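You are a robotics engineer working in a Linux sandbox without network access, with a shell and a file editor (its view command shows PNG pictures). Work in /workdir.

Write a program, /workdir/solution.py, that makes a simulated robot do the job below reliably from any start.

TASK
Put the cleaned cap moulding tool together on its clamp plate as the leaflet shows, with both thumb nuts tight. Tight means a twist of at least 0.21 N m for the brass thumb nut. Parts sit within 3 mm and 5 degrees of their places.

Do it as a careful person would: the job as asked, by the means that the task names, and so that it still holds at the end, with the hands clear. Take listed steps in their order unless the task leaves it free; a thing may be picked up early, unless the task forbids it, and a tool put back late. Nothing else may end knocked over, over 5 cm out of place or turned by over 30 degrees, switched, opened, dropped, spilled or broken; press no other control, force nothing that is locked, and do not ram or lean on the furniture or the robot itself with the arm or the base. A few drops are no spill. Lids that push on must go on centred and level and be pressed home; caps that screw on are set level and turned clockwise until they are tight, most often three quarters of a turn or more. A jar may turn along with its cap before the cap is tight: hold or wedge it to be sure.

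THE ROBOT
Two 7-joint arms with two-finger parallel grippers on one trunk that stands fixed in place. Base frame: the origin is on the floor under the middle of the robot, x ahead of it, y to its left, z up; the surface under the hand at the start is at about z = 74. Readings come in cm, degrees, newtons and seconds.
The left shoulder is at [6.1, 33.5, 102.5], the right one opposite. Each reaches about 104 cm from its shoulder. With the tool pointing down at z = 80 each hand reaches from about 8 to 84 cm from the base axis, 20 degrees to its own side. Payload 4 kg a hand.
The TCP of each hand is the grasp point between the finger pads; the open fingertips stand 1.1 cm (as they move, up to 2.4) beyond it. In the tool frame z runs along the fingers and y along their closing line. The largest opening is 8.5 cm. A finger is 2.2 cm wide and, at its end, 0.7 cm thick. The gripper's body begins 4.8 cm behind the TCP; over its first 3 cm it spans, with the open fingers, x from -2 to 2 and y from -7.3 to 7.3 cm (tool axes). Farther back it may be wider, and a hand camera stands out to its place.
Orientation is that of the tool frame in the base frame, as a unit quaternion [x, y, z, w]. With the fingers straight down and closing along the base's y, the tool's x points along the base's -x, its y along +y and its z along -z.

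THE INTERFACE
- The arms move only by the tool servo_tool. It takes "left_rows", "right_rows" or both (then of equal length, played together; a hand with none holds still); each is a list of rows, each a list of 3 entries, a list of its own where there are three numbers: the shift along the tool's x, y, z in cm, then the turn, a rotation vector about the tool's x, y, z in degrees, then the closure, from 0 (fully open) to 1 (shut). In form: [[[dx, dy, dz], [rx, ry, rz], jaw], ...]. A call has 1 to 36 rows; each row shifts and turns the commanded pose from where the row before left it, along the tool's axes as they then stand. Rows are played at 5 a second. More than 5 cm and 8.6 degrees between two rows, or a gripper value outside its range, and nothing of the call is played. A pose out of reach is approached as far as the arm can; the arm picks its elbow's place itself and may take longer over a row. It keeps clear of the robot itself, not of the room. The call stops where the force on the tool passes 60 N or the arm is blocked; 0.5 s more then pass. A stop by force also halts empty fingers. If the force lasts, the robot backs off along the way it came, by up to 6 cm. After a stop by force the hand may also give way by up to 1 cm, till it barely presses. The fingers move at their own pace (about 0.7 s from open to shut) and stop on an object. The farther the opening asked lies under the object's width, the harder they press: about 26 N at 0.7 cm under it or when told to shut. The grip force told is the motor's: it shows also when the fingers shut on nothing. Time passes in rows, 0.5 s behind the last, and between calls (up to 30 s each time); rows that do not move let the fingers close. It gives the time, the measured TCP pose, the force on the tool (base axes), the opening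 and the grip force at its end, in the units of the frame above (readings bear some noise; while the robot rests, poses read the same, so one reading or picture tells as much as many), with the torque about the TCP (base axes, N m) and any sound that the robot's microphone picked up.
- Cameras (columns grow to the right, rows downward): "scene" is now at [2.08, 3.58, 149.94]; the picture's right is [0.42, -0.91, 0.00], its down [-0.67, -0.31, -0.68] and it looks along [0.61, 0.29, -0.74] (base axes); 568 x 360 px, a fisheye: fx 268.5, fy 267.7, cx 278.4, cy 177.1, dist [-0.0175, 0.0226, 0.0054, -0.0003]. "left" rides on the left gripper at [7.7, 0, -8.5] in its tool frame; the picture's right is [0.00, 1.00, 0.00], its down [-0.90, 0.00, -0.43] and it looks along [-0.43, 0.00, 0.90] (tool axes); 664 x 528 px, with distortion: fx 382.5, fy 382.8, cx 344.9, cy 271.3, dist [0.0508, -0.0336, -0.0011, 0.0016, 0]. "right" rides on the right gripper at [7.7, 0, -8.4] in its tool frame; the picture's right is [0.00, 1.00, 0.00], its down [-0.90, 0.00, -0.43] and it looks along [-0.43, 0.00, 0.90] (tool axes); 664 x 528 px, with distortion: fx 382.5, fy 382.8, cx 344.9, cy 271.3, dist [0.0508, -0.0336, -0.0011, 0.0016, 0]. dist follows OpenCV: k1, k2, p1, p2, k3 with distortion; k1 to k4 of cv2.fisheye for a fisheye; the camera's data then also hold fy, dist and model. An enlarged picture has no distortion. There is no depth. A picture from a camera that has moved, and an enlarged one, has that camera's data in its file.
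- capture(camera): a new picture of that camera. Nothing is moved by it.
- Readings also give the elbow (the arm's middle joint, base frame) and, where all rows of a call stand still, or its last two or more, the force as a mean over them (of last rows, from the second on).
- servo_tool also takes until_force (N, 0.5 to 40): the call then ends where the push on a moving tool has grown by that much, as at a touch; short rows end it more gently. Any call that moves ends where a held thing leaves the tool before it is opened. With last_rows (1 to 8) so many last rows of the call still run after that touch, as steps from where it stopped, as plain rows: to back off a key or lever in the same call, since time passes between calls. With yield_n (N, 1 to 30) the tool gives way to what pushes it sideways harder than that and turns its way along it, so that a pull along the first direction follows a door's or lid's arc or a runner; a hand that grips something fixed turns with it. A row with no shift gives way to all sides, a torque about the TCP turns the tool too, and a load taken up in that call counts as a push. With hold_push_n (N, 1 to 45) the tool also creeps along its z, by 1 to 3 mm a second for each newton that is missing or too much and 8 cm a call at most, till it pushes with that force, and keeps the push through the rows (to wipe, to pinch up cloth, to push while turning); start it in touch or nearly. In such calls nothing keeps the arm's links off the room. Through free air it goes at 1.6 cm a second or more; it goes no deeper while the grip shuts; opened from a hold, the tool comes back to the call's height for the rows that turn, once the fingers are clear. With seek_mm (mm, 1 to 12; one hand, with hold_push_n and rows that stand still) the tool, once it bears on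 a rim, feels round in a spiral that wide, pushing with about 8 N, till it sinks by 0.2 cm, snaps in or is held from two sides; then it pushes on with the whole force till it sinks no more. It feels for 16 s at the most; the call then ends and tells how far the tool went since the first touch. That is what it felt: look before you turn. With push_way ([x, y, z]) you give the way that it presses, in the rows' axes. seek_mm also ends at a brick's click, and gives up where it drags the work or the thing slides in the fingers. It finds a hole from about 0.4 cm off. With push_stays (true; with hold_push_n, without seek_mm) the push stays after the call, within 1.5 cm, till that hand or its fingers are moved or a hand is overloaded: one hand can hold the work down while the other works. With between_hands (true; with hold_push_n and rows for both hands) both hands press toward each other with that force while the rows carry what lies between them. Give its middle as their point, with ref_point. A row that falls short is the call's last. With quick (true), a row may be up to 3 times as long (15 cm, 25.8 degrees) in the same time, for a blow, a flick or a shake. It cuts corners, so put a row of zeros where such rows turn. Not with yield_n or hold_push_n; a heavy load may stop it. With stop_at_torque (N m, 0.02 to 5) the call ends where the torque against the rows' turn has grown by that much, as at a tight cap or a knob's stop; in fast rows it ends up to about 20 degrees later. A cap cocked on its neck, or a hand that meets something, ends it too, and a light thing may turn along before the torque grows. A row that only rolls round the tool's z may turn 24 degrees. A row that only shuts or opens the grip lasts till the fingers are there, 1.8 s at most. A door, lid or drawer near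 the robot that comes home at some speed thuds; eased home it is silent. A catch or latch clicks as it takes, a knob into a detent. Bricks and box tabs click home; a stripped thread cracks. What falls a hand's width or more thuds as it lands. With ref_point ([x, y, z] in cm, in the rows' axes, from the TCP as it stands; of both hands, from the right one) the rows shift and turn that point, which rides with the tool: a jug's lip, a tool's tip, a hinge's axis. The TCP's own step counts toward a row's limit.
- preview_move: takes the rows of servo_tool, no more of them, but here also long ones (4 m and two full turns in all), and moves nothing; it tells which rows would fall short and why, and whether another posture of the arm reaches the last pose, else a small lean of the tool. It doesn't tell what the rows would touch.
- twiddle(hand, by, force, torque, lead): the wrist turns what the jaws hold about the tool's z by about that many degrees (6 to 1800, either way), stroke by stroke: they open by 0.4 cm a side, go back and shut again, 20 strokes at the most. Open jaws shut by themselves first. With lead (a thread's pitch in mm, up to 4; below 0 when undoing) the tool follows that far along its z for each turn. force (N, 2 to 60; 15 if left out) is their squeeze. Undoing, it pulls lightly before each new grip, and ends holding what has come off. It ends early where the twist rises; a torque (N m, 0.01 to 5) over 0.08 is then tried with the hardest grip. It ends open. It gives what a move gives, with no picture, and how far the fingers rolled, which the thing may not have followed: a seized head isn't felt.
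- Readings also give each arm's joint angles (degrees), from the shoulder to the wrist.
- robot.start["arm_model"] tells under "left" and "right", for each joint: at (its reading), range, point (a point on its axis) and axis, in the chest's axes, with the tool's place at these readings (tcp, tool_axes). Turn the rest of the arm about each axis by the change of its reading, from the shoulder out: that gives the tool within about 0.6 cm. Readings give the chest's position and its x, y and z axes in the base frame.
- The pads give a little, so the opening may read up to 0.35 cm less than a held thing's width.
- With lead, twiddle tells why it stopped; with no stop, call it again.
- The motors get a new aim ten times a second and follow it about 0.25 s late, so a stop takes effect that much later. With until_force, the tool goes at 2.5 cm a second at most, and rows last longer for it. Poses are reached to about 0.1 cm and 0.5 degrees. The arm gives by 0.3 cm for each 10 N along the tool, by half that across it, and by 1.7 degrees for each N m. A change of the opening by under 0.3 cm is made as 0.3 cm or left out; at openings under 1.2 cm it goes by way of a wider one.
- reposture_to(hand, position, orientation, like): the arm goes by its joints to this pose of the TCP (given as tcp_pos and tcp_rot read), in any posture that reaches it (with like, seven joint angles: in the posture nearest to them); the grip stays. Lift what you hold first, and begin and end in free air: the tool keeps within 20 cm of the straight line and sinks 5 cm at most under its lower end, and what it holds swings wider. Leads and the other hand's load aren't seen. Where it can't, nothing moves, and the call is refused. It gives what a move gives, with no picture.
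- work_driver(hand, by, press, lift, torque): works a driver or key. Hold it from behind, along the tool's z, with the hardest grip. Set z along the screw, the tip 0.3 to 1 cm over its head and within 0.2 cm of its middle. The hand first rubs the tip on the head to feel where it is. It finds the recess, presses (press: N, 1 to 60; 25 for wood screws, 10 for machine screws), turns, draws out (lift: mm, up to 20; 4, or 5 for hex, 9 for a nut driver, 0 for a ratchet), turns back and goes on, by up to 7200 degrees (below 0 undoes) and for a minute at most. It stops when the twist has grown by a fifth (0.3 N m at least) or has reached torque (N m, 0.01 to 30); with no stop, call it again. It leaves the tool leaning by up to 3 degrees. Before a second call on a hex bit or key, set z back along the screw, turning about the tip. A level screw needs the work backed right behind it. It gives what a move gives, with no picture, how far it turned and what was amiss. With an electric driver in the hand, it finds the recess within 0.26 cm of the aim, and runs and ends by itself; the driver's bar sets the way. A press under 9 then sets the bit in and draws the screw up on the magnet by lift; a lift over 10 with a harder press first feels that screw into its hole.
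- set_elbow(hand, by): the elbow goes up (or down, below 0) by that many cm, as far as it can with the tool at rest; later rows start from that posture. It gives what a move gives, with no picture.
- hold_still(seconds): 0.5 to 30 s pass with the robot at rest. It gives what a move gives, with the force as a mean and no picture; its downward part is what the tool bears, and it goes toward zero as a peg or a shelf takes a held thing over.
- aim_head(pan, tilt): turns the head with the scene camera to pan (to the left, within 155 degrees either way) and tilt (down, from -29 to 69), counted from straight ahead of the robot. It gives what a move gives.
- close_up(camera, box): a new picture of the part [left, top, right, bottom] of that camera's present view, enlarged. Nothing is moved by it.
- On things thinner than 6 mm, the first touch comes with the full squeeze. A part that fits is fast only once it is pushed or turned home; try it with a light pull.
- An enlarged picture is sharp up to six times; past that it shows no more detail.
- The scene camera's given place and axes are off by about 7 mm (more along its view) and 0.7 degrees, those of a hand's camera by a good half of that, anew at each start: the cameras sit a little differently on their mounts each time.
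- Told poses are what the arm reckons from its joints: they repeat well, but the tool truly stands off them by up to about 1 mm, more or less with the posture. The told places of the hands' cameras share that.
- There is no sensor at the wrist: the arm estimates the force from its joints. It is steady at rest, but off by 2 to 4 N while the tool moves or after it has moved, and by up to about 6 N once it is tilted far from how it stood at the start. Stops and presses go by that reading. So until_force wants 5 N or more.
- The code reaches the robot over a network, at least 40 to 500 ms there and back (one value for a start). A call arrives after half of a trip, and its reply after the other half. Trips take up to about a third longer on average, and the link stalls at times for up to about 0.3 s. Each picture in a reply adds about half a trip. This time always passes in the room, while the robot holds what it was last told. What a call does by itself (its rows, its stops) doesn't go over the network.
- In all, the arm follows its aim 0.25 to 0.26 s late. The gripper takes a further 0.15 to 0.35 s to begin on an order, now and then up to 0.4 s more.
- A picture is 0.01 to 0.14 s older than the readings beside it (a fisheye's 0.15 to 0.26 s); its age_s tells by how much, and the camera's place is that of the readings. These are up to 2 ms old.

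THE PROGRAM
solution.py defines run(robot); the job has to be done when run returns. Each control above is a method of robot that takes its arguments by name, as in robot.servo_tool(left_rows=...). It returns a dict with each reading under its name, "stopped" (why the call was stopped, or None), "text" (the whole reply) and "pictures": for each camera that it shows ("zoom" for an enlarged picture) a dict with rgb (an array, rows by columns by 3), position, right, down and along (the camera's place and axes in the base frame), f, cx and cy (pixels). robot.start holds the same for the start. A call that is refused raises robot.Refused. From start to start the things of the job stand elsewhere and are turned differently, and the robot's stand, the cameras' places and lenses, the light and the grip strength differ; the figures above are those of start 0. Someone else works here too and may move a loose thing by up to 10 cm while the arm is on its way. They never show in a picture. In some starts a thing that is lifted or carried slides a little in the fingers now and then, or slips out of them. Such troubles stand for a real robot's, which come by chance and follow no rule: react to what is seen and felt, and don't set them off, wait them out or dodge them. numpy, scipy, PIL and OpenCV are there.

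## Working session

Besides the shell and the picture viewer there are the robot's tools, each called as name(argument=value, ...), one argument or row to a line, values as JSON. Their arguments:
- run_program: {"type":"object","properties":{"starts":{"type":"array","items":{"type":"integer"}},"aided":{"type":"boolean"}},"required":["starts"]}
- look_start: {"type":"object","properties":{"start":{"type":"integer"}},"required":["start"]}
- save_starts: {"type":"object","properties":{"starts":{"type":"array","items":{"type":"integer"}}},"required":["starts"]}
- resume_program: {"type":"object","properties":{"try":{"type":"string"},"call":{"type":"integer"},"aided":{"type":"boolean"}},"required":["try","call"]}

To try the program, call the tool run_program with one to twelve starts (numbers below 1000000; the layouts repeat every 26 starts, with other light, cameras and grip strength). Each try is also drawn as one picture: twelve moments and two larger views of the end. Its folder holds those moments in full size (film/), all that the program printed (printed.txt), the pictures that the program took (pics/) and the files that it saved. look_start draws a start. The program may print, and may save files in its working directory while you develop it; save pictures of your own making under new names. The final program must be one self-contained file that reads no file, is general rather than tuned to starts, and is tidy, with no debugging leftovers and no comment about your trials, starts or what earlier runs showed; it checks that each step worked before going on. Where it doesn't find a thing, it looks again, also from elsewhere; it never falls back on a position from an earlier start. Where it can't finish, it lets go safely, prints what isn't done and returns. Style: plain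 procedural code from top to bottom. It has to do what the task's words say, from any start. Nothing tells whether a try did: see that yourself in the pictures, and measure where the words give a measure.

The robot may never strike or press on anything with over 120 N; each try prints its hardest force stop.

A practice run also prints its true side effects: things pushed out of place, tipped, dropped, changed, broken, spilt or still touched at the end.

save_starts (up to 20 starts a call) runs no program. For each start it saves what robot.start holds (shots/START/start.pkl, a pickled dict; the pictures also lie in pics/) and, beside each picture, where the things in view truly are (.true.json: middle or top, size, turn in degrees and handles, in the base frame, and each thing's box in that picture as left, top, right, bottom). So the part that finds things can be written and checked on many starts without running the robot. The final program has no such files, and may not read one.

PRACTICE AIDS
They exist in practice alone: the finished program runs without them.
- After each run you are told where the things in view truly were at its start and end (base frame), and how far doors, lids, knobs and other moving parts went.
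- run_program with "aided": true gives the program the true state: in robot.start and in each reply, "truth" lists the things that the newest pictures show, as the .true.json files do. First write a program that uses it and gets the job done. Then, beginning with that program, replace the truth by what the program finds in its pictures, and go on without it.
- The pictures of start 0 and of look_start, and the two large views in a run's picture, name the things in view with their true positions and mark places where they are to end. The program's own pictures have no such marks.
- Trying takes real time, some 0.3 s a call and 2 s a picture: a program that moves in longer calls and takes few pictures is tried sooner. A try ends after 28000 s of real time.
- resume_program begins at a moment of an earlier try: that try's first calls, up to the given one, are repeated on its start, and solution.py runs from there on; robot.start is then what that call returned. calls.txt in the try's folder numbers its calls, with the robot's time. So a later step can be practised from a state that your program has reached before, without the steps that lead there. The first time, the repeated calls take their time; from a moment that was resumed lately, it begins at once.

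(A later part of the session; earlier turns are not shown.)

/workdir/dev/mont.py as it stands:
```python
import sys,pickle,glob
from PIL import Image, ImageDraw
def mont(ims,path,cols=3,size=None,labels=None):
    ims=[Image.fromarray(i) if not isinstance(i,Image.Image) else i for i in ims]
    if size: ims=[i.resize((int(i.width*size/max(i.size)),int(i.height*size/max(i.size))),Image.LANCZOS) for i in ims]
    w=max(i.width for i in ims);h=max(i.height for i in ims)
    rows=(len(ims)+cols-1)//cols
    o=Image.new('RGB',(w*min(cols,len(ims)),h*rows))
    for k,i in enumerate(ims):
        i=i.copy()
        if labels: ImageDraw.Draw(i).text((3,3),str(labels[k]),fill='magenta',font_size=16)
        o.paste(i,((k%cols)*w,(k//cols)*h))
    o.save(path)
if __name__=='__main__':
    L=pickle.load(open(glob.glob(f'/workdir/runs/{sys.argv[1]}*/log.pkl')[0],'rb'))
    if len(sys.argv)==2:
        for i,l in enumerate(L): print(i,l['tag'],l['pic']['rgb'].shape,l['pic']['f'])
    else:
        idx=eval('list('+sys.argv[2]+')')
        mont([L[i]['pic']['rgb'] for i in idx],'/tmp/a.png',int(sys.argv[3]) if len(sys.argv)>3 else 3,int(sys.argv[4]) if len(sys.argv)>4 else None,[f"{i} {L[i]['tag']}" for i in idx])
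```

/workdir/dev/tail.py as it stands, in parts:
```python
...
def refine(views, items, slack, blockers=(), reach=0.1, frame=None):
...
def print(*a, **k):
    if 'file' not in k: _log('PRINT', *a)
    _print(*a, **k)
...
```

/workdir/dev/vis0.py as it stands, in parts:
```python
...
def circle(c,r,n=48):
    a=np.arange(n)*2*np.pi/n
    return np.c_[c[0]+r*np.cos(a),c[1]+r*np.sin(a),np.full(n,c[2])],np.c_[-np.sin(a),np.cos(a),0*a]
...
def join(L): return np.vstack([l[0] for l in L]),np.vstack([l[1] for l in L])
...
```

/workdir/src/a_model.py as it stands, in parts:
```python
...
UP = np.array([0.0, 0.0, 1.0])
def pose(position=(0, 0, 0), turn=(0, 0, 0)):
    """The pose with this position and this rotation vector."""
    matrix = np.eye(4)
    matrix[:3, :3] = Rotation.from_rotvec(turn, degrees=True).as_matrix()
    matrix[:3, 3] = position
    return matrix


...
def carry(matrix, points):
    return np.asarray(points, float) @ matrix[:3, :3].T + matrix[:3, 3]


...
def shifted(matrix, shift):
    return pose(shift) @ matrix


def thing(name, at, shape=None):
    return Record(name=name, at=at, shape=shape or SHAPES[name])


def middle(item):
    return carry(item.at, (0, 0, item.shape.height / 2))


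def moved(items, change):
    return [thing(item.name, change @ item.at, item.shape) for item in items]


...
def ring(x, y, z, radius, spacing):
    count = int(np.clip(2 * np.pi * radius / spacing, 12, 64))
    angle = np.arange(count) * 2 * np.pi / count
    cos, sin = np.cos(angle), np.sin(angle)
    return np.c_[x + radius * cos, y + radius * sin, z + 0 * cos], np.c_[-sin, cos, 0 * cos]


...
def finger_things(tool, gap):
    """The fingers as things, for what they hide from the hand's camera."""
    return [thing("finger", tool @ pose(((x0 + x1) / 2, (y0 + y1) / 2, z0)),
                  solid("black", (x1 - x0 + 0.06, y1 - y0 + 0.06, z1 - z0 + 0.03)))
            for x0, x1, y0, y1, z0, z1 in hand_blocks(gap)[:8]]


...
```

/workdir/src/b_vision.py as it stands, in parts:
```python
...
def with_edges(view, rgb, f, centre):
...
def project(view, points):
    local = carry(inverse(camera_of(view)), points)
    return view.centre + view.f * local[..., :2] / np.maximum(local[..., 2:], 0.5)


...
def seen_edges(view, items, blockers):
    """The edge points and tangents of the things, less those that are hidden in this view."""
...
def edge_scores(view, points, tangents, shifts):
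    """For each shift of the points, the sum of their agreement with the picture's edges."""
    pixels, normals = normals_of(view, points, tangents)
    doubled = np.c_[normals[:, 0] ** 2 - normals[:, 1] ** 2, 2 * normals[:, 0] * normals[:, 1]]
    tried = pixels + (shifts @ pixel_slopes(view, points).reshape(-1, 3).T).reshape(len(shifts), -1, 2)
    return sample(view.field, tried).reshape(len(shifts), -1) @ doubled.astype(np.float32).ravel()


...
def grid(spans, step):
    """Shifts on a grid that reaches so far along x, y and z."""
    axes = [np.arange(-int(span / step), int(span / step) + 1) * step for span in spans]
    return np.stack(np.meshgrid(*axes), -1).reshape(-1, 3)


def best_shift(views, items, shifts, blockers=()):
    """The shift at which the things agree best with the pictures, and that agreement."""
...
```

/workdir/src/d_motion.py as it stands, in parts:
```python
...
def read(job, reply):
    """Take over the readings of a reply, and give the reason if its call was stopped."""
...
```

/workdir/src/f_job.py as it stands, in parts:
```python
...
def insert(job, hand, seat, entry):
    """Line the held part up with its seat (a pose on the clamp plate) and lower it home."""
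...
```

```bash
cd /workdir; cat dev/x1.py; head -c 5000 runs/012_start0/log.txt; ls runs/012_start0 | head -20; cat runs/011_start0/calls.txt | tail -5 | cut -c1-400
```

```text
def fit_part(job,name,seat,entry):
    if _D.k>16: return
    hand=job.hands[0];take_turn(job,hand)
    hover(job,hand,hand_pose((64,0,93),(-90,0,0)))
    T0=hand.tool.copy();aim=np.zeros(3)
    def step(d,n,still=0):
        nonlocal aim
        d=np.array(d,float);aim=aim+d
        read(job,job.robot.servo_tool(right_rows=[[((d/n)@T0[:3,:3]).tolist(),[0,0,0],hand.jaw]]*n+[[[0,0,0],[0,0,0],hand.jaw]]*still))
        _log('step',d,n,still,'err',hand.tool[:3,3]-T0[:3,3]-aim,turn_of(hand.tool@inverse(T0)),hand.force)
    def rest(t):
        read(job,job.robot.hold_still(seconds=t));_log('   rest',t,'err',hand.tool[:3,3]-T0[:3,3]-aim,turn_of(hand.tool@inverse(T0)),hand.force)
    rest(.5);rest(2)
    for i in range(3):
        step((0,0,-2),5);rest(1);step((0,0,2),5)
    for i in range(2):
        step((0,0,-2),10,3);step((0,0,2),10,3)
    for i in range(6): step((0.05,0,0),1)
    for i in range(3): step((0,0,0),1)
    for i in range(4): step((0,-0.03,0),1)
    for i in range(4): step((0,0,-0.2),1)
    # grip test on the near insert
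    item=min([i for i in job.loose if i.name=='cavity insert'],key=lambda i:i.at[0,3])
    for tilt in (20,0):
        g=[g for g in grips(item) if g.tilt==tilt][0]
        src,_=best_place(hand,g,[(item.at@t,0) for t in spins(item)],5,[o for o in standing(job) if o is not item],99)
        m=Record(hand=hand,grip=g,goal=src,cost=0,source=inverse(item.at)@src)
        pick(job,item,m);T=hand.tool
        for k in range(3):
            glide(job,hand,shifted(T,(0,0,2.5)),1);glide(job,hand,shifted(T,(-4,-12,3)),3);glide(job,hand,shifted(T,(0,0,2.5)),3)
            measure_held(job,hand,look(job,hand,hull(item)));_log('gap',hand.gap,'hold',hand.hold[:3,3])
        set_down(job,hand,src)
 303    0.0 == part 16 cavity insert -3.6 cpu 1
 306  609.4    rest 0.5 err [ 0.01 -0.05  0.01] [ 0. -0. -0.] [0.8 1.7 0.3]
 307  612.3    rest 2 err [ 0.01 -0.05  0.  ] [ 0. -0. -0.] [0.8 1.7 0.3]
 308  614.2 step [ 0.  0. -2.] 5 0 err [ 0.   -0.04  0.  ] [-0.08  0.08 -0.  ] [ 0.   1.3 -0.4]
 309  616.1    rest 1 err [-0.01 -0.03  0.03] [ 0. -0. -0.] [ 0.   1.3 -0.4]
 310  618.0 step [0. 0. 2.] 5 0 err [-0.02 -0.07  0.03] [ 0. -0. -0.] [-0.2  1.4 -3.1]
 311  619.9 step [ 0.  0. -2.] 5 0 err [ 0.   -0.05 -0.05] [-0.08  0.08 -0.  ] [0.6 1.7 1. ]
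 312  621.8    rest 1 err [-0.01 -0.04  0.  ] [ 0. -0. -0.] [0.7 1.7 1. ]
 313  623.6 step [0. 0. 2.] 5 0 err [0.   0.05 0.01] [-0.   -0.    0.08] [ 0.8 -0.5 -1.2]
 314  625.6 step [ 0.  0. -2.] 5 0 err [ 0.01 -0.03  0.01] [-0.08  0.08 -0.  ] [-0.5  1.2  1.6]
 315  627.5    rest 1 err [ 0.01 -0.01  0.03] [ 0. -0. -0.] [-0.5  1.2  1.6]
 316  629.6 step [0. 0. 2.] 5 0 err [-0.03 -0.02  0.03] [-0.   -0.    0.08] [ 0.8  0.3 -3.1]
 317  633.0 step [ 0.  0. -2.] 10 3 err [ 0.02 -0.06  0.01] [ 0. -0. -0.] [0.6 2.  0.3]
 318  636.5 step [0. 0. 2.] 10 3 err [-0.04 -0.03  0.03] [ 0. -0. -0.] [-0.5  0.6 -2.6]
 319  640.0 step [ 0.  0. -2.] 10 3 err [-0.04 -0.01  0.03] [ 0. -0. -0.] [ 0.8  2.4 -0.4]
 320  643.5 step [0. 0. 2.] 10 3 err [ 0.01 -0.02  0.01] [ 0. -0. -0.] [ 1.4  0.7 -2.5]
 321  644.5 step [0.05 0.   0.  ] 1 0 err [-0.04 -0.02  0.  ] [ 0. -0. -0.] [ 1.4  0.7 -2.5]
 322  645.6 step [0.05 0.   0.  ] 1 0 err [-0.    0.04  0.  ] [ 0. -0. -0.] [-0.2 -0.1 -2.5]
 323  646.7 step [0.05 0.   0.  ] 1 0 err [-0.05  0.03 -0.01] [ 0. -0. -0.] [-0.2 -0.1 -2.4]
 324  647.8 step [0.05 0.   0.  ] 1 0 err [ 0.03 -0.05 -0.01] [ 0. -0. -0.] [ 0.   0.  -2.7]
 325  648.9 step [0.05 0.   0.  ] 1 0 err [-0.02 -0.03  0.  ] [ 0. -0. -0.] [ 0.  -0.1 -2.7]
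 326  649.9 step [0.05 0.   0.  ] 1 0 err [-0.07 -0.03 -0.01] [ 0. -0. -0.] [-0.1 -0.1 -2.7]
 327  651.0 step [0. 0. 0.] 1 0 err [-0.07 -0.03 -0.01] [ 0. -0. -0.] [ 0.  -0.1 -2.7]
 328  652.1 step [0. 0. 0.] 1 0 err [-0.07 -0.03 -0.01] [ 0. -0. -0.] [ 0.   0.  -2.7]
 329  653.1 step [0. 0. 0.] 1 0 err [-0.07 -0.03 -0.01] [ 0. -0. -0.] [ 0.   0.  -2.7]
 330  654.2 step [ 0.   -0.03  0.  ] 1 0 err [-0.07 -0.   -0.01] [ 0. -0. -0.] [-0.1  0.  -2.7]
 331  655.3 step [ 0.   -0.03  0.  ] 1 0 err [-0.01 -0.09  0.01] [ 0. -0. -0.] [ 0.8  1.  -1.5]
 332  656.4 step [ 0.   -0.03  0.  ] 1 0 err [-0.02 -0.05  0.02] [ 0. -0. -0.] [ 0.9  1.  -1.5]
 333  657.5 step [ 0.   -0.03  0.  ] 1 0 err [-0.02 -0.02  0.01] [ 0. -0. -0.] [ 0.9  1.1 -1.5]
 334  658.5 step [ 0.   0.  -0.2] 1 0 err [-0.03 -0.01 -0.  ] [ 0. -0. -0.] [ 1.4  0.5 -1.1]
 335  659.6 step [ 0.   0.  -0.2] 1 0 err [-0.01 -0.02 -0.01] [ 0. -0. -0.] [0.6 1.3 0. ]
 336  660.7 step [ 0.   0.  -0.2] 1 0 err [-0.02 -0.02 -0.01] [-0.08  0.08 -0.  ] [ 0.5 -0.7 -1.5]
 337  661.8 step [ 0.   0.  -0.2] 1 0 err [-0.04 -0.01 -0.02] [ 0. -0. -0.] [ 0.2  0.9 -0.5]
 337  661.8 PICK cavity insert [ 55.72 -18.14  76.28] lean 0 right cost 0.0 [-75.  20.] -> [ 55.8 -18.5  79.1 -75.   20.    0. ]
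 340  666.2   fit locate           cavity insert  q0.92 d(tool) [0.03 0.02 0.06] r [-0.   -0.01 -0.  ] px/cm 83
 345  674.9   gap 3.36 w 3.4 hold err [-0.05  0.    0.02] elbow [ 38.   -41.79 128.3 ] J [-14.3, 52.6, -32.8, 88.4, 7.5, 46.6, 91.8]
 349  680.4   fit measure_held     cavity insert  q0.82 d(tool) [-0.    0.05  0.02] r [ 0.01 -0.08  0.01] px/cm 101
 349  680.4 gap 3.36 hold [-1.07  0.05  3.8 ]
 353  686.0   fit measure_held     cavity insert  q0.80 d(tool) [-0.01 -0.04 -0.02] r [-0.01 -0.13 -0.01] px/cm 101
 353  686.0 gap 3.36 hold [-1.09  0.01  3.78]
 357  691.8   fit measure_held     cavity insert  q0.82 d(tool) [0.01 0.01 0.03] r [0.01 0.03 0.01] px/cm 101
 357  691.8 gap 3.36 hold [-1.08  0.02  3.81]
 359  697.0   release cavity insert in frame [-21.26   8.43  -0.02] F [0.6 0.  0.1] gap 3.36
 361  700.8 PICK cavity insert [ 55.8  -18.17  76.28] lean 0 right cost 0.0 [-90.  -0.] -> [ 55.8 -18.2  78.9 -90.   -0.    0. ]
 364  704.4   fit locate           cavity insert  q0.73 d(tool) [-0.04  0.04  0.04] r [-0.01  0.02  0.  ] px/cm 80
 369  713.3   gap 3.4 w 3.4 hold err [0.06 0.   0.04] elbow [ 36.38 -30.41 131.5 ] J [5.9, 46.7, -17.7, 89.8, 17.8, 46.2, 59.0]
 373  718.5   fit measure_held     cavity insert  q0.69 d(tool) [-0.08 -0.04  0.07] r [ 0.    0.06 -0.  ] px/cm 103
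 373  718.5 gap 3.4 hold [-0.02 -0.04  3.75]
 377  724.4   fit measure_held     cavity insert  q0.67 d(tool) [-0.09  0.02 -0.03] r [-0.02 -0.48 -0.  ] px/cm 103
 377  724.4 gap 3.4 hold [-0.12 -0.02  3.72]
 379  728.0     servo_tool {} STOP stopped in row 5 (right hand): the held thing left the tool; the commanded pose is now the | F [0.3, 2.2, -1.4] M [-0.38, 0.06, 0.13] z [51.6, -30.15, 81.84] gap 1.96 | 
 379  728.0 Traceback (most recent call last):
  File "solution.py", line 1498, in run
    try: _run(_Proxy(robot))
         ~~~~^^^^^^^^^^^^^^^
  File "solution.py", line 1385, in run
    fit_part(job, name, pose((x, 0, level)), entry)
   calls.txt
film
film.png
fit_340_locate.jpg
fit_340_locate.pkl
fit_349_measure_held.jpg
fit_349_measure_held.pkl
fit_353_measure_held.jpg
fit_353_measure_held.pkl
fit_357_measure_held.jpg
fit_357_measure_held.pkl
fit_364_locate.jpg
fit_364_locate.pkl
fit_373_measure_held.jpg
fit_373_measure_held.pkl
fit_377_measure_held.jpg
fit_377_measure_held.pkl
job_16.pkl
log.txt
pics
494 985.2 s servo_tool
495 988.4 s servo_tool
496 1054.0 s twiddle
497 1113.8 s twiddle
498 1168.0 s twiddle
```

```bash
cd /workdir; for d in runs/008* runs/010* runs/013*; do echo $d $(ls -l --time-style=+%T $d | awk 'NR>1{print $6}' | sort | sed -n '1p;$p'); done; cat dev/x2.py; cat runs/013_start2/printed.txt | tail -5 | cut -c1-300; du -sh runs; df -h /workdir | tail -1
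```

```text
runs/008_start1 00:00:00 21:43:12
runs/008_start12 00:00:00 21:43:46
runs/008_start15 00:00:00 21:43:06
runs/008_start2 00:00:00 21:43:50
runs/008_start3 00:00:00 21:43:46
runs/008_start4 00:00:00 21:43:06
runs/008_start5 00:00:00 21:43:39
runs/008_start6 00:00:00 21:43:08
runs/010_start0 00:00:00 22:51:41
runs/013_start2 00:00:00 23:45:31
runs/013_start4 00:00:00 23:44:46
def fit_part(job,name,seat,entry):
    hand=job.hands[0];take_turn(job,hand)
    hover(job,hand,hand_pose((64,-20,90),(-120,10,0)))
    aim=hand.tool.copy()
    def step(d,r,n):
        nonlocal aim
        for i in range(n): aim=aim@pose(d,r)
        read(job,job.robot.servo_tool(right_rows=[[list(d),list(r),hand.jaw]]*n))
        _log('step',d,r,n,'err',hand.tool[:3,3]-aim[:3,3],turn_of(hand.tool@inverse(aim)),_D.reply['right_joint angles'])
    if job.robot.start['left_tcp_pos'][0]<99:
      for i in range(2):
        step((0,0,.4),(0,0,0),5);step((0,0,0),(.2,0,0),1);step((0,0,0),(0,.2,0),1);step((0,0,0),(0,0,.2),1);step((0,0,-.4),(0,0,0),5);step((0,0,0),(-.2,-.2,-.2),1)
    for name in ('cavity insert','locating ring'):
      item=min([i for i in job.loose if i.name==name],key=lambda i:abs(i.at[0,3]-57))
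      try:
        g=[g for g in grips(item) if g.tilt==0][0]
        src,_=best_place(hand,g,[(item.at@t,0) for t in spins(item)],5,[o for o in standing(job) if o is not item],99)
        m=Record(hand=hand,grip=g,goal=src,cost=0,source=inverse(item.at)@src)
        pick(job,item,m);glide(job,hand,shifted(hand.tool,(0,0,4)),1);T=hand.tool
        for k in range(5):
            for j in range(2): glide(job,hand,shifted(T,(-12,-4,0)),3);glide(job,hand,T,3)
            measure_held(job,hand,look(job,hand,hull(item)));_log('gap',hand.gap,'hold',hand.hold[:3,3])
        set_down(job,hand,src)
      except Trouble as e: _log(e)
    job.robot.aim_head(pan=0,tilt=-29);job.robot.capture(camera='scene')
762M	runs
/dev/vda        252G  2.3G   79G   3% /
```

```bash
cd /workdir; cat dev/tv.py dev/data.py dev/tp.py dev/t3.py dev/fits.py; ls runs/011_start0 | tr '\n' ' '
```

```text
"""offline harness for vision"""
import sys,time,pickle
sys.path.insert(0,'/workdir/dev')
src=''.join(open(f'/workdir/src/{n}.py').read() for n in ('a_model','b_vision','c_survey'))
exec(compile(src,'sol','exec'))
from data import *
from mont import mont
np.set_printoptions(suppress=True,precision=2,linewidth=170)
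NAME={'brass thumb nut':'thumb nut'}
def tcp(r,h): return pose(r[h+'_tcp_pos'],Rotation.from_quat(r[h+'_tcp_rot']).as_rotvec(degrees=True))
def load(s):
    L,D=survey(s)
    hands={h:Record(name=h,mount=np.eye(4),white=None) for h in('left','right')}
    views=[make_view(l['pic'],hands[l['hand']],tcp(l['last'],l['hand']),l['last'][l['hand']+'_finger_gap']) for l in L]
    for t in D: t['name']=NAME.get(t['name'],t['name'])
    return hands,views,D
def draw(v,items,blockers=(),s=1,fingers=True):
    im=cv2.resize(v.rgb,None,fx=s,fy=s,interpolation=cv2.INTER_CUBIC)
    for it in items:
        P,_=seen_edges(v,[it],[b for b in list(items)+list(blockers) if b is not it]+(finger_things(v.tool,v.gap) if fingers else []))
        for u in project(v,P): cv2.circle(im,tuple(np.round(((u+.5)*s-.5)*16).astype(int).tolist()),12,(255,0,255),-1,cv2.LINE_AA,4)
    return im
PAL=np.uint8([(90,160,110),(200,160,110),(255,255,255),(30,30,30),(0,0,255),(255,0,0),(200,90,0),(255,255,0),(0,255,0),(128,0,128)])
import pickle,glob
STARTS=[0,1,2,3,4,5,6,12,15]
def survey(s):
    L=pickle.load(open(glob.glob(f'/workdir/runs/00[78]_start{s}/log.pkl')[0],'rb'));D=[]
    for l in L:
        for t in l['reply']['truth']:
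            if 'shirt' not in t['name'] and not any(d['name']==t['name'] and max(abs(a-b) for a,b in zip(d['centre'],t['centre']))<.3 for d in D): D.append(t)
    return L,D
"""offline planner test: plans every step on surveyed layouts"""
import sys,os,time,pickle,glob
sys.path.insert(0,'/workdir/dev')
src=''.join(open(f).read() for f in sorted(glob.glob('/workdir/src/[a-z]_*.py')))
exec(compile(src,'sol','exec'))
from data import *
np.set_printoptions(suppress=True,precision=1,linewidth=170)
def tcp(r,h): return pose(r[h+'_tcp_pos'],Rotation.from_quat(r[h+'_tcp_rot']).as_rotvec(degrees=True))
def surveyed(s):
    f=f'/tmp/job{s}.pkl'
    if os.path.exists(f): return pickle.load(open(f,'rb'))
    global sweep_bench
    job=begin(Record(start=pickle.load(open(f'/workdir/shots/{s}/start.pkl','rb'))));L,D=survey_log(s)
    H={h.name:h for h in job.hands}
    sweep_bench=lambda job,*a:[make_view(l['pic'],H[l['hand']],tcp(l['last'],l['hand']),l['last'][l['hand']+'_finger_gap']) for l in L]
    SURVEY(job);job.robot=None;pickle.dump(job,open(f,'wb'));return job
survey_log=survey;g={};exec(compile(src,'sol','exec'),globals());SURVEY=survey
def desc(m,item):
    a=coordinates(m.hand,item.at@m.source@m.grip.at);b=coordinates(m.hand,m.goal@m.grip.at)
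    return '%s c%.1f(g%.1f) y%d t%d>y%d t%d'%(m.hand.name[0],m.cost,m.grip.cost,a[3],round(a[4]),b[3],round(b[4]))
if __name__=='__main__':
  for s in eval(sys.argv[1]):
    job=surveyed(s);print('start',s);T=time.time()
    for name,seats,level,entry in STEPS:
        for x in seats:
            seat=pose((x,0,level));o='';t=time.time();cost=0
            for k in range(4):
                item=choose(job,name,seat)
                goals=[(job.assembly[0].at@seat@turn,0) for turn in spins(item)]
                m=plan(job,item,goals,entry-level+2,9,name=='thumb nut')
                if m: o+=' '+desc(m,item);cost+=m.cost;break
                m=plan_relay(job,item);cost+=10
                if not m: o+=' NO PLAN';break
                o+=' RELAY '+desc(m,item)+' to %s lean %d;'%(m.goal[:3,3],lean_of(m.goal))
                item.at=m.goal if lean_of(m.goal)>45 else resting(thing(name,pose(m.goal[:3,3])@spin(coordinates(m.hand,m.goal@DOWN)[3])),hull(thing(name,m.goal))[:,2].min())
            if cost>float(sys.argv[2]): print('  %-15s %.1fs %s'%(name,time.time()-t,middle(item)),o)
            job.loose=[i for i in job.loose if i is not item];item.at=job.assembly[0].at@seat;job.assembly.append(item)
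    print('  total %.0fs'%(time.time()-T))
from tv import *
def setup(s):
    hands,views,D=load(s)
    H,job,marks=pickle.load(open(f'/tmp/cal{s}.pkl','rb'))
    for n,h in hands.items(): h.mount,h.white=H[n]
    clamp=marks[-1];job.table=clamp.at[2,3]-1.2;job.mat.at[2,3]=job.table
    job.assembly=[clamp]+[thing(n,clamp.at@pose(p)) for n,p in POSTS];job.loose=marks[:-1]
    job.bench=find_bench(views,job.table);job.around=find_leaflet(job,views)+find_cloth(job,views)
    return hands,views,D,job
if __name__=='__main__':
  for s in eval(sys.argv[1]):
    hands,views,D,job=setup(s)
    print(s,'leaflet',job.around[0].at[:3,3],len(job.around))
    for name,n in(('riser block',2),('locating ring',1),('cavity insert',2),('thumb nut',2),('stripper ring',2),('return spring',2),('core insert',2),('sprue bush',1),('pin holder',2),('bush holder',1),('ejector pin',2)):
        t=time.time();F=find(job,views,name,n,job.assembly+job.loose+job.around);(job.around if 'holder' in name else job.loose).extend(F)
        o=''
        for m in F:
            T=[d for d in D if d['name']==name];d=min(T,key=lambda d:np.linalg.norm(middle(m)-d['centre'])) if T else None
            e=np.linalg.norm(middle(m)-d['centre']) if d else -1
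            o+=' | %.2f %.2f e%.2f'%(m.score,m.share,e)+(' lean %d/%s'%(lean_of(m.at),d and d.get('tilt')) if lean_of(m.at)>2 or(d and d.get('tilt')) else '')+(' at %s'%middle(m).round(1) if e>.2 or e<0 else '')
        if len(F)<n or ' at ' in o or 'lean' in o or min(m.merit for m in F)<.68 or time.time()-t>1: print('   %-14s %.1fs'%(name,time.time()-t),o,'MISSING' if len(F)<n else '')
"""fits.py RUN from to [cols] [size] [pattern] -> /tmp/a.png"""
import sys,glob,os
sys.path.insert(0,'/workdir/dev')
from mont import *
r=glob.glob('/workdir/runs/%s*'%sys.argv[1])[0];a,b=int(sys.argv[2]),int(sys.argv[3])
F=[f for f in sorted(glob.glob(r+'/fit_*%s*.jpg'%(sys.argv[6] if len(sys.argv)>6 else ''))) if a<=int(os.path.basename(f)[4:].split('_')[0])<=b]
mont([Image.open(f) for f in F],'/tmp/a.png',int(sys.argv[4]) if len(sys.argv)>4 else 4,int(sys.argv[5]) if len(sys.argv)>5 else 480);print(len(F))
calls.txt film film.png fit_307_locate.jpg fit_307_locate.pkl fit_316_locate.jpg fit_316_locate.pkl fit_323_measure_assembly.jpg fit_323_measure_assembly.pkl fit_323_measure_held.jpg fit_323_measure_held.pkl fit_330_insert.jpg fit_330_insert.pkl fit_378_locate.jpg fit_378_locate.pkl fit_387_locate.jpg fit_387_locate.pkl fit_396_locate.jpg fit_396_locate.pkl fit_405_locate.jpg fit_405_locate.pkl fit_412_measure_assembly.jpg fit_412_measure_assembly.pkl fit_412_measure_held.jpg fit_412_measure_held.pkl fit_467_locate.jpg fit_467_locate.pkl fit_474_measure_assembly.jpg fit_474_measure_assembly.pkl fit_474_measure_held.jpg fit_474_measure_held.pkl fit_481_insert.jpg fit_481_insert.pkl fit_484_locate.jpg fit_484_locate.pkl fit_491_measure_assembly.jpg fit_491_measure_assembly.pkl fit_491_measure_held.jpg fit_491_measure_held.pkl job_16.pkl job_17.pkl job_18.pkl job_19.pkl log.txt pics printed.txt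 solution.py 
```

```bash
cd /workdir; python3 dev/fits.py 011 307 491 4 480 '[let]'; ls runs/011_start0/pics | wc -l
```

```text
18
110
```

View /tmp/a.png

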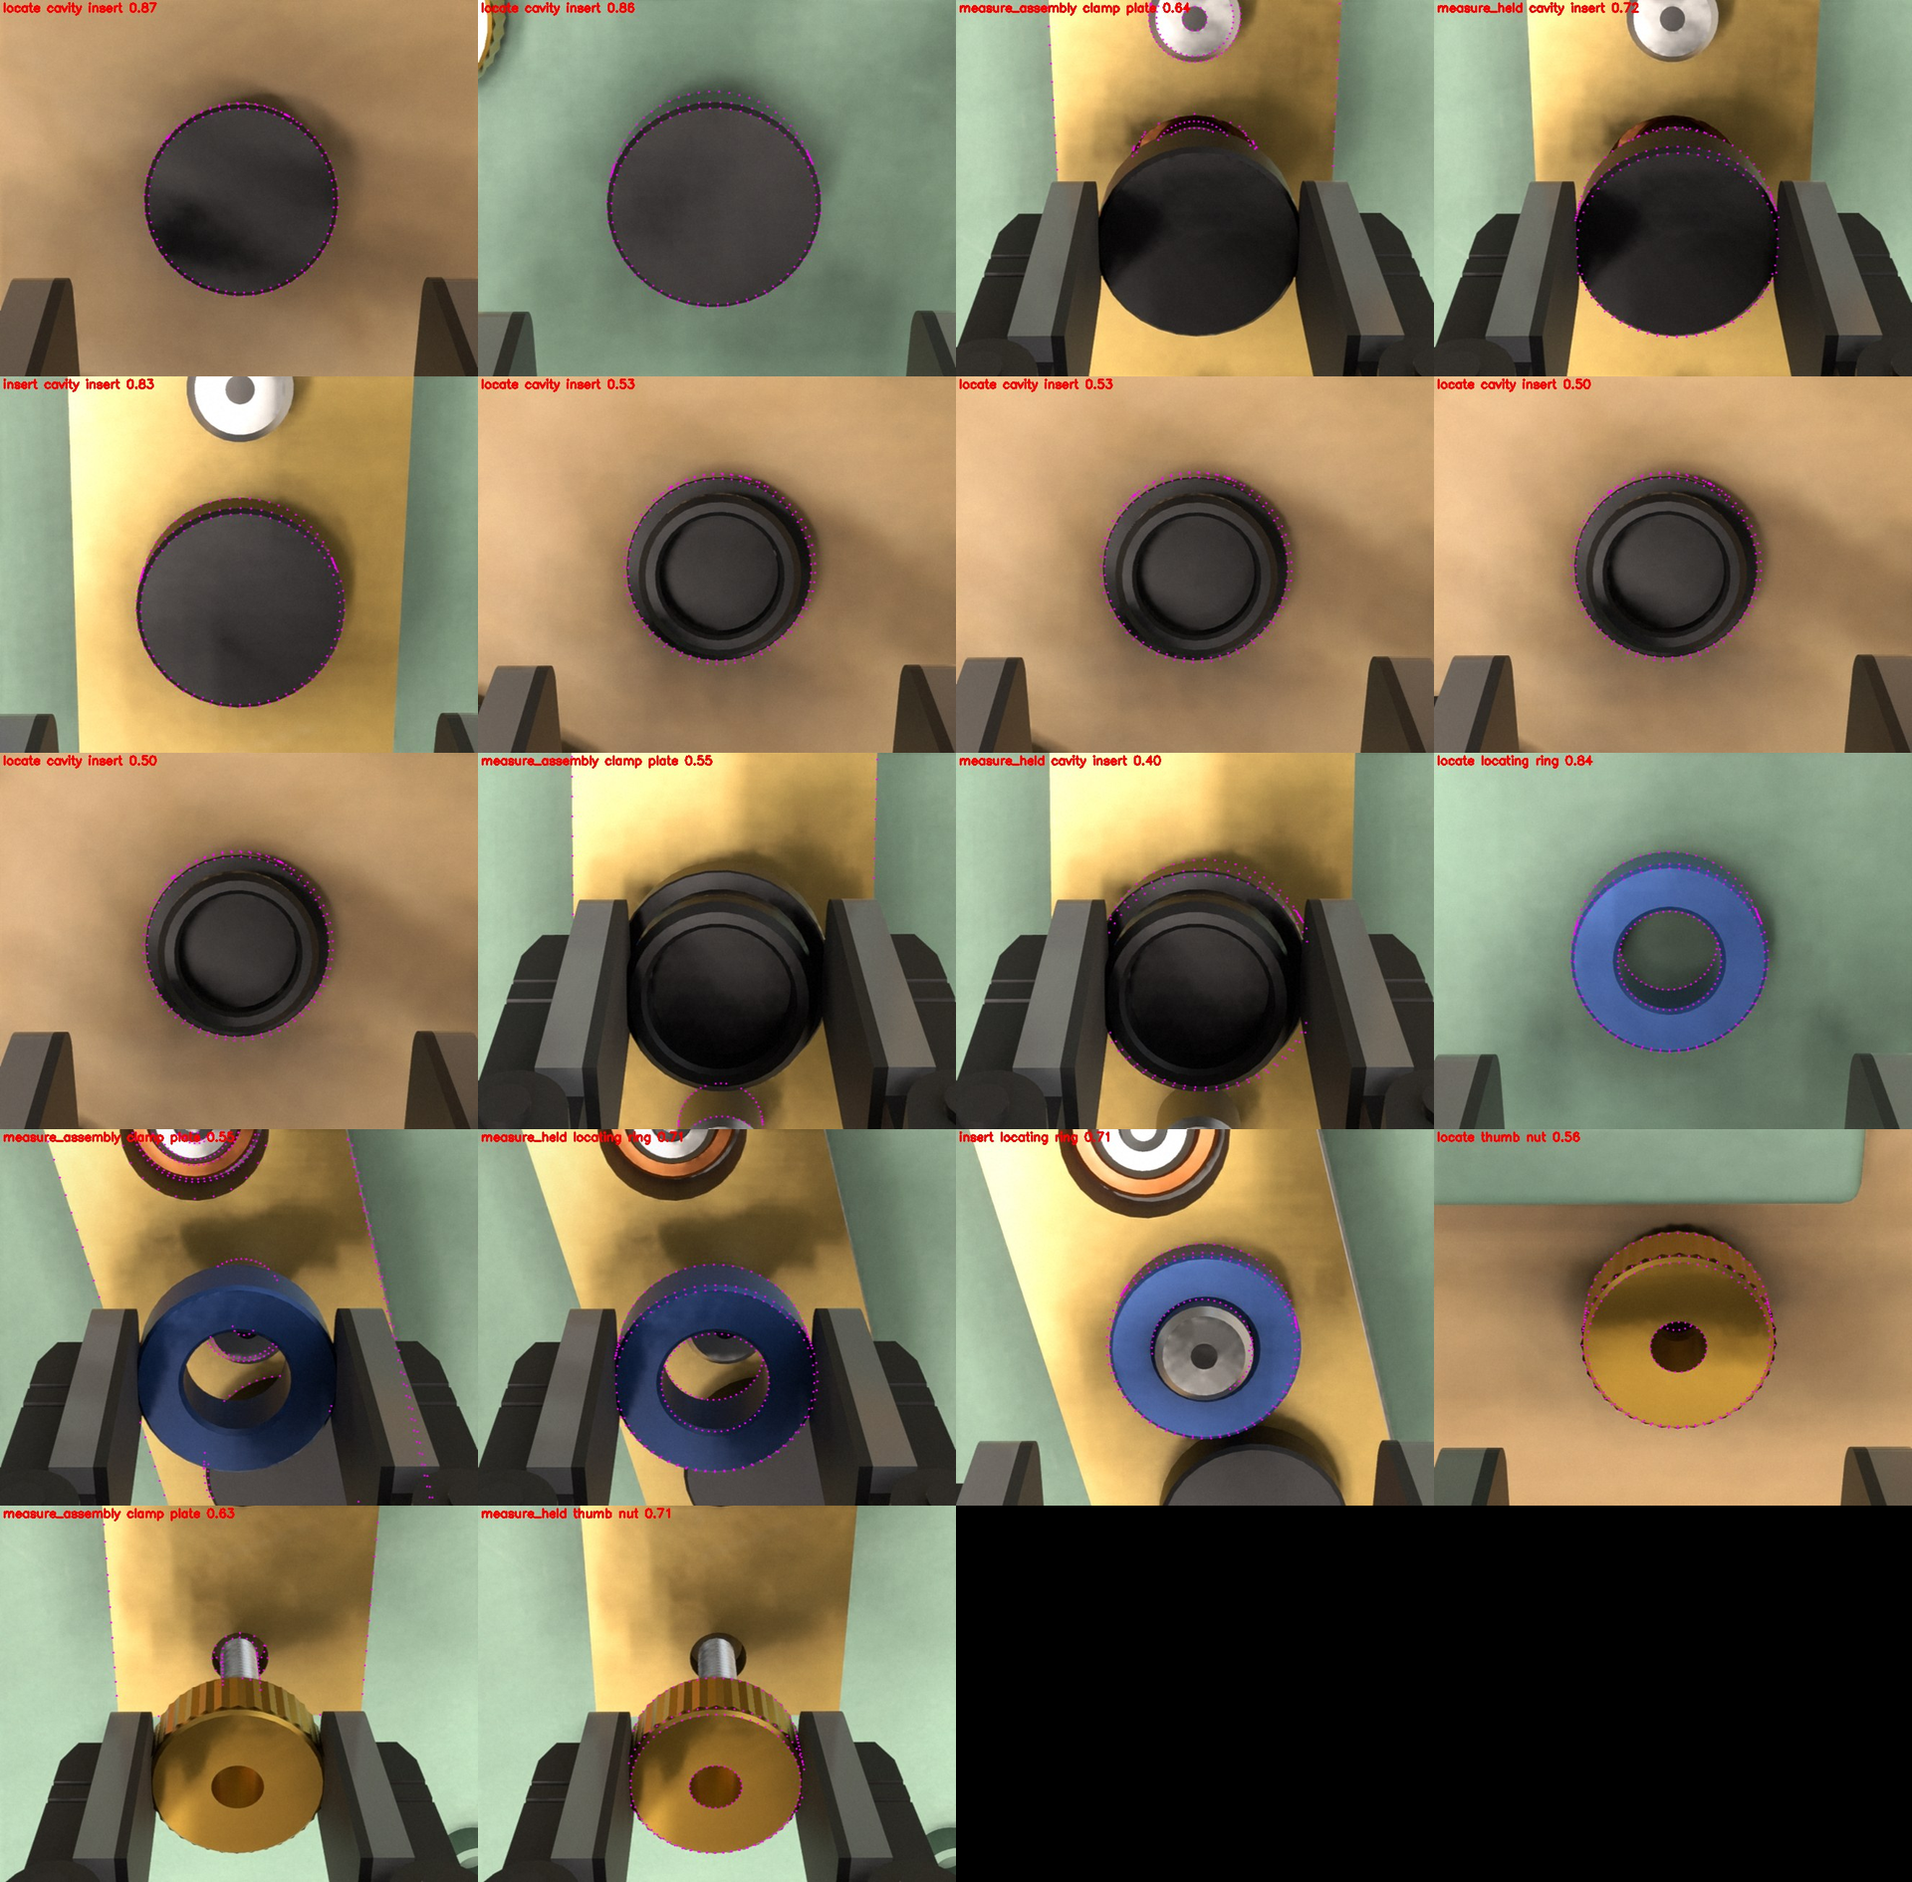

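```bash
cd /workdir; cat > dev/cu.py <<'E'
"""close-up harness: load fit pkl -> view, items"""
import sys,glob,pickle,time
sys.path.insert(0,'/workdir/dev')
exec(compile(''.join(open(f).read() for f in sorted(glob.glob('/workdir/src/[a-z]_*.py'))),'sol','exec'))
from mont import mont
np.set_printoptions(suppress=True,precision=2,linewidth=170)
def unslim(v):
    h=Record(name=v['hand'],mount=v['mount'],white=v['white'])
    return with_edges(Record(hand=h,tool=v['tool'],gap=v['gap'],told=v['told']),cv2.imdecode(v['png'],1),v['f'],v['centre'])
def load(run,n,who='*'):
    d=pickle.load(open(glob.glob('/workdir/runs/%s*/fit_%03d_%s.pkl'%(run,n,who))[0],'rb'))
    return unslim(d['view']),moved([thing(*a) for a in d['items']],d['change']),[thing(*a) for a in d['blockers']],d
def draw(v,items,blockers=(),s=1,gain=1):
    im=cv2.resize(np.uint8(np.clip(v.rgb*float(gain),0,255)),None,fx=s,fy=s,interpolation=cv2.INTER_CUBIC)
    for it in items:
        P,_=seen_edges(v,[it],[b for b in list(items)+list(blockers) if b is not it]+finger_things(v.tool,v.gap))
        for u in (project(v,P) if len(P) else []): cv2.circle(im,tuple(np.round(((u+.5)*s-.5)*16).astype(int).tolist()),14,(255,0,255),-1,cv2.LINE_AA,4)
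    return im
def scan(views,items,rs,zs):
    """agreement of circles (r,z) in the part frame"""
    S=np.zeros((len(zs),len(rs)))
    for v,it in zip(views,items):
        for i,z in enumerate(zs):
            for j,r in enumerate(rs):
                P,T=ring(0,0,z,r,.05);S[i,j]+=edge_scores(v,carry(it.at,P),T@it.at[:3,:3].T,np.zeros((1,3)))[0]/len(P)/len(views)
    return S
E
cat > /tmp/q.py <<'E'
exec(open('/workdir/dev/cu.py').read())
V=[];I=[];ims=[]
for n,w in((378,'*'),(405,'*'),(412,'measure_held')):
    v,(it,),b,d=load('011',n,w)
    c=middle(it)
    if n<412: c[2]=74.0+1.02
    it.at=pose(c)@pose(turn=(180,0,0))@pose(-UP*1.02)
    sh,sc=best_shift([v],[it],grid((.5,.5,0 if n<412 else .5),.04));it.at=shifted(it.at,sh)
    ch,q=refine([v],[it],(.1,.1,.05,.1,.1,.01));it.at=ch@it.at;print(sh,sc,q,middle(it))
    V.append(v);I.append(it);ims.append(draw(v,[it],gain=2.5))
rs=np.arange(.7,1.8,.02);zs=np.arange(-.2,2.2,.04)
S=scan(V,I,rs,zs)
from scipy.ndimage import maximum_filter
for i,j in np.argwhere((S==maximum_filter(S,5))&(S>.3)): print('z %.2f r %.2f s %.2f'%(zs[i],rs[j],S[i,j]))
mont(ims,'/tmp/a.png',3,660)
E
OMP_NUM_THREADS=1 python3 /tmp/q.py
```

```text
[-0.04 -0.04  0.  ] 0.6531691072828175 0.6972305178642273 [ 82.39 -25.07  75.04]
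[-0.04 -0.04  0.  ] 0.6483553372896634 0.6628378629684448 [ 82.6  -24.6   75.03]
[-0.04 -0.12  0.4 ] 0.4049884808732338 0.4301064610481262 [64.19  6.67 86.8 ]
z -0.16 r 1.10 s 0.71
z -0.04 r 1.28 s 0.65
z 0.00 r 0.96 s 0.40
z 0.00 r 1.04 s 0.70
z 0.08 r 1.40 s 0.72
z 0.28 r 1.08 s 0.61
z 0.32 r 0.94 s 0.38
z 0.44 r 1.10 s 0.59
z 0.48 r 1.28 s 0.38
z 0.68 r 1.42 s 0.52
z 0.80 r 1.26 s 0.43
z 0.88 r 1.08 s 0.61
z 0.92 r 0.98 s 0.40
z 1.04 r 1.70 s 0.79
z 1.16 r 1.24 s 0.45
z 1.20 r 0.98 s 0.43
z 1.24 r 1.04 s 0.44
z 1.32 r 1.36 s 0.46
z 1.44 r 0.96 s 0.41
z 1.44 r 1.40 s 0.45
z 1.56 r 1.70 s 0.55
z 1.60 r 1.22 s 0.50
z 1.76 r 1.38 s 0.38
z 1.96 r 1.02 s 0.40
z 2.04 r 1.40 s 0.39
z 2.04 r 1.70 s 0.47
z 2.16 r 1.52 s 0.34
z 2.20 r 1.34 s 0.37
```

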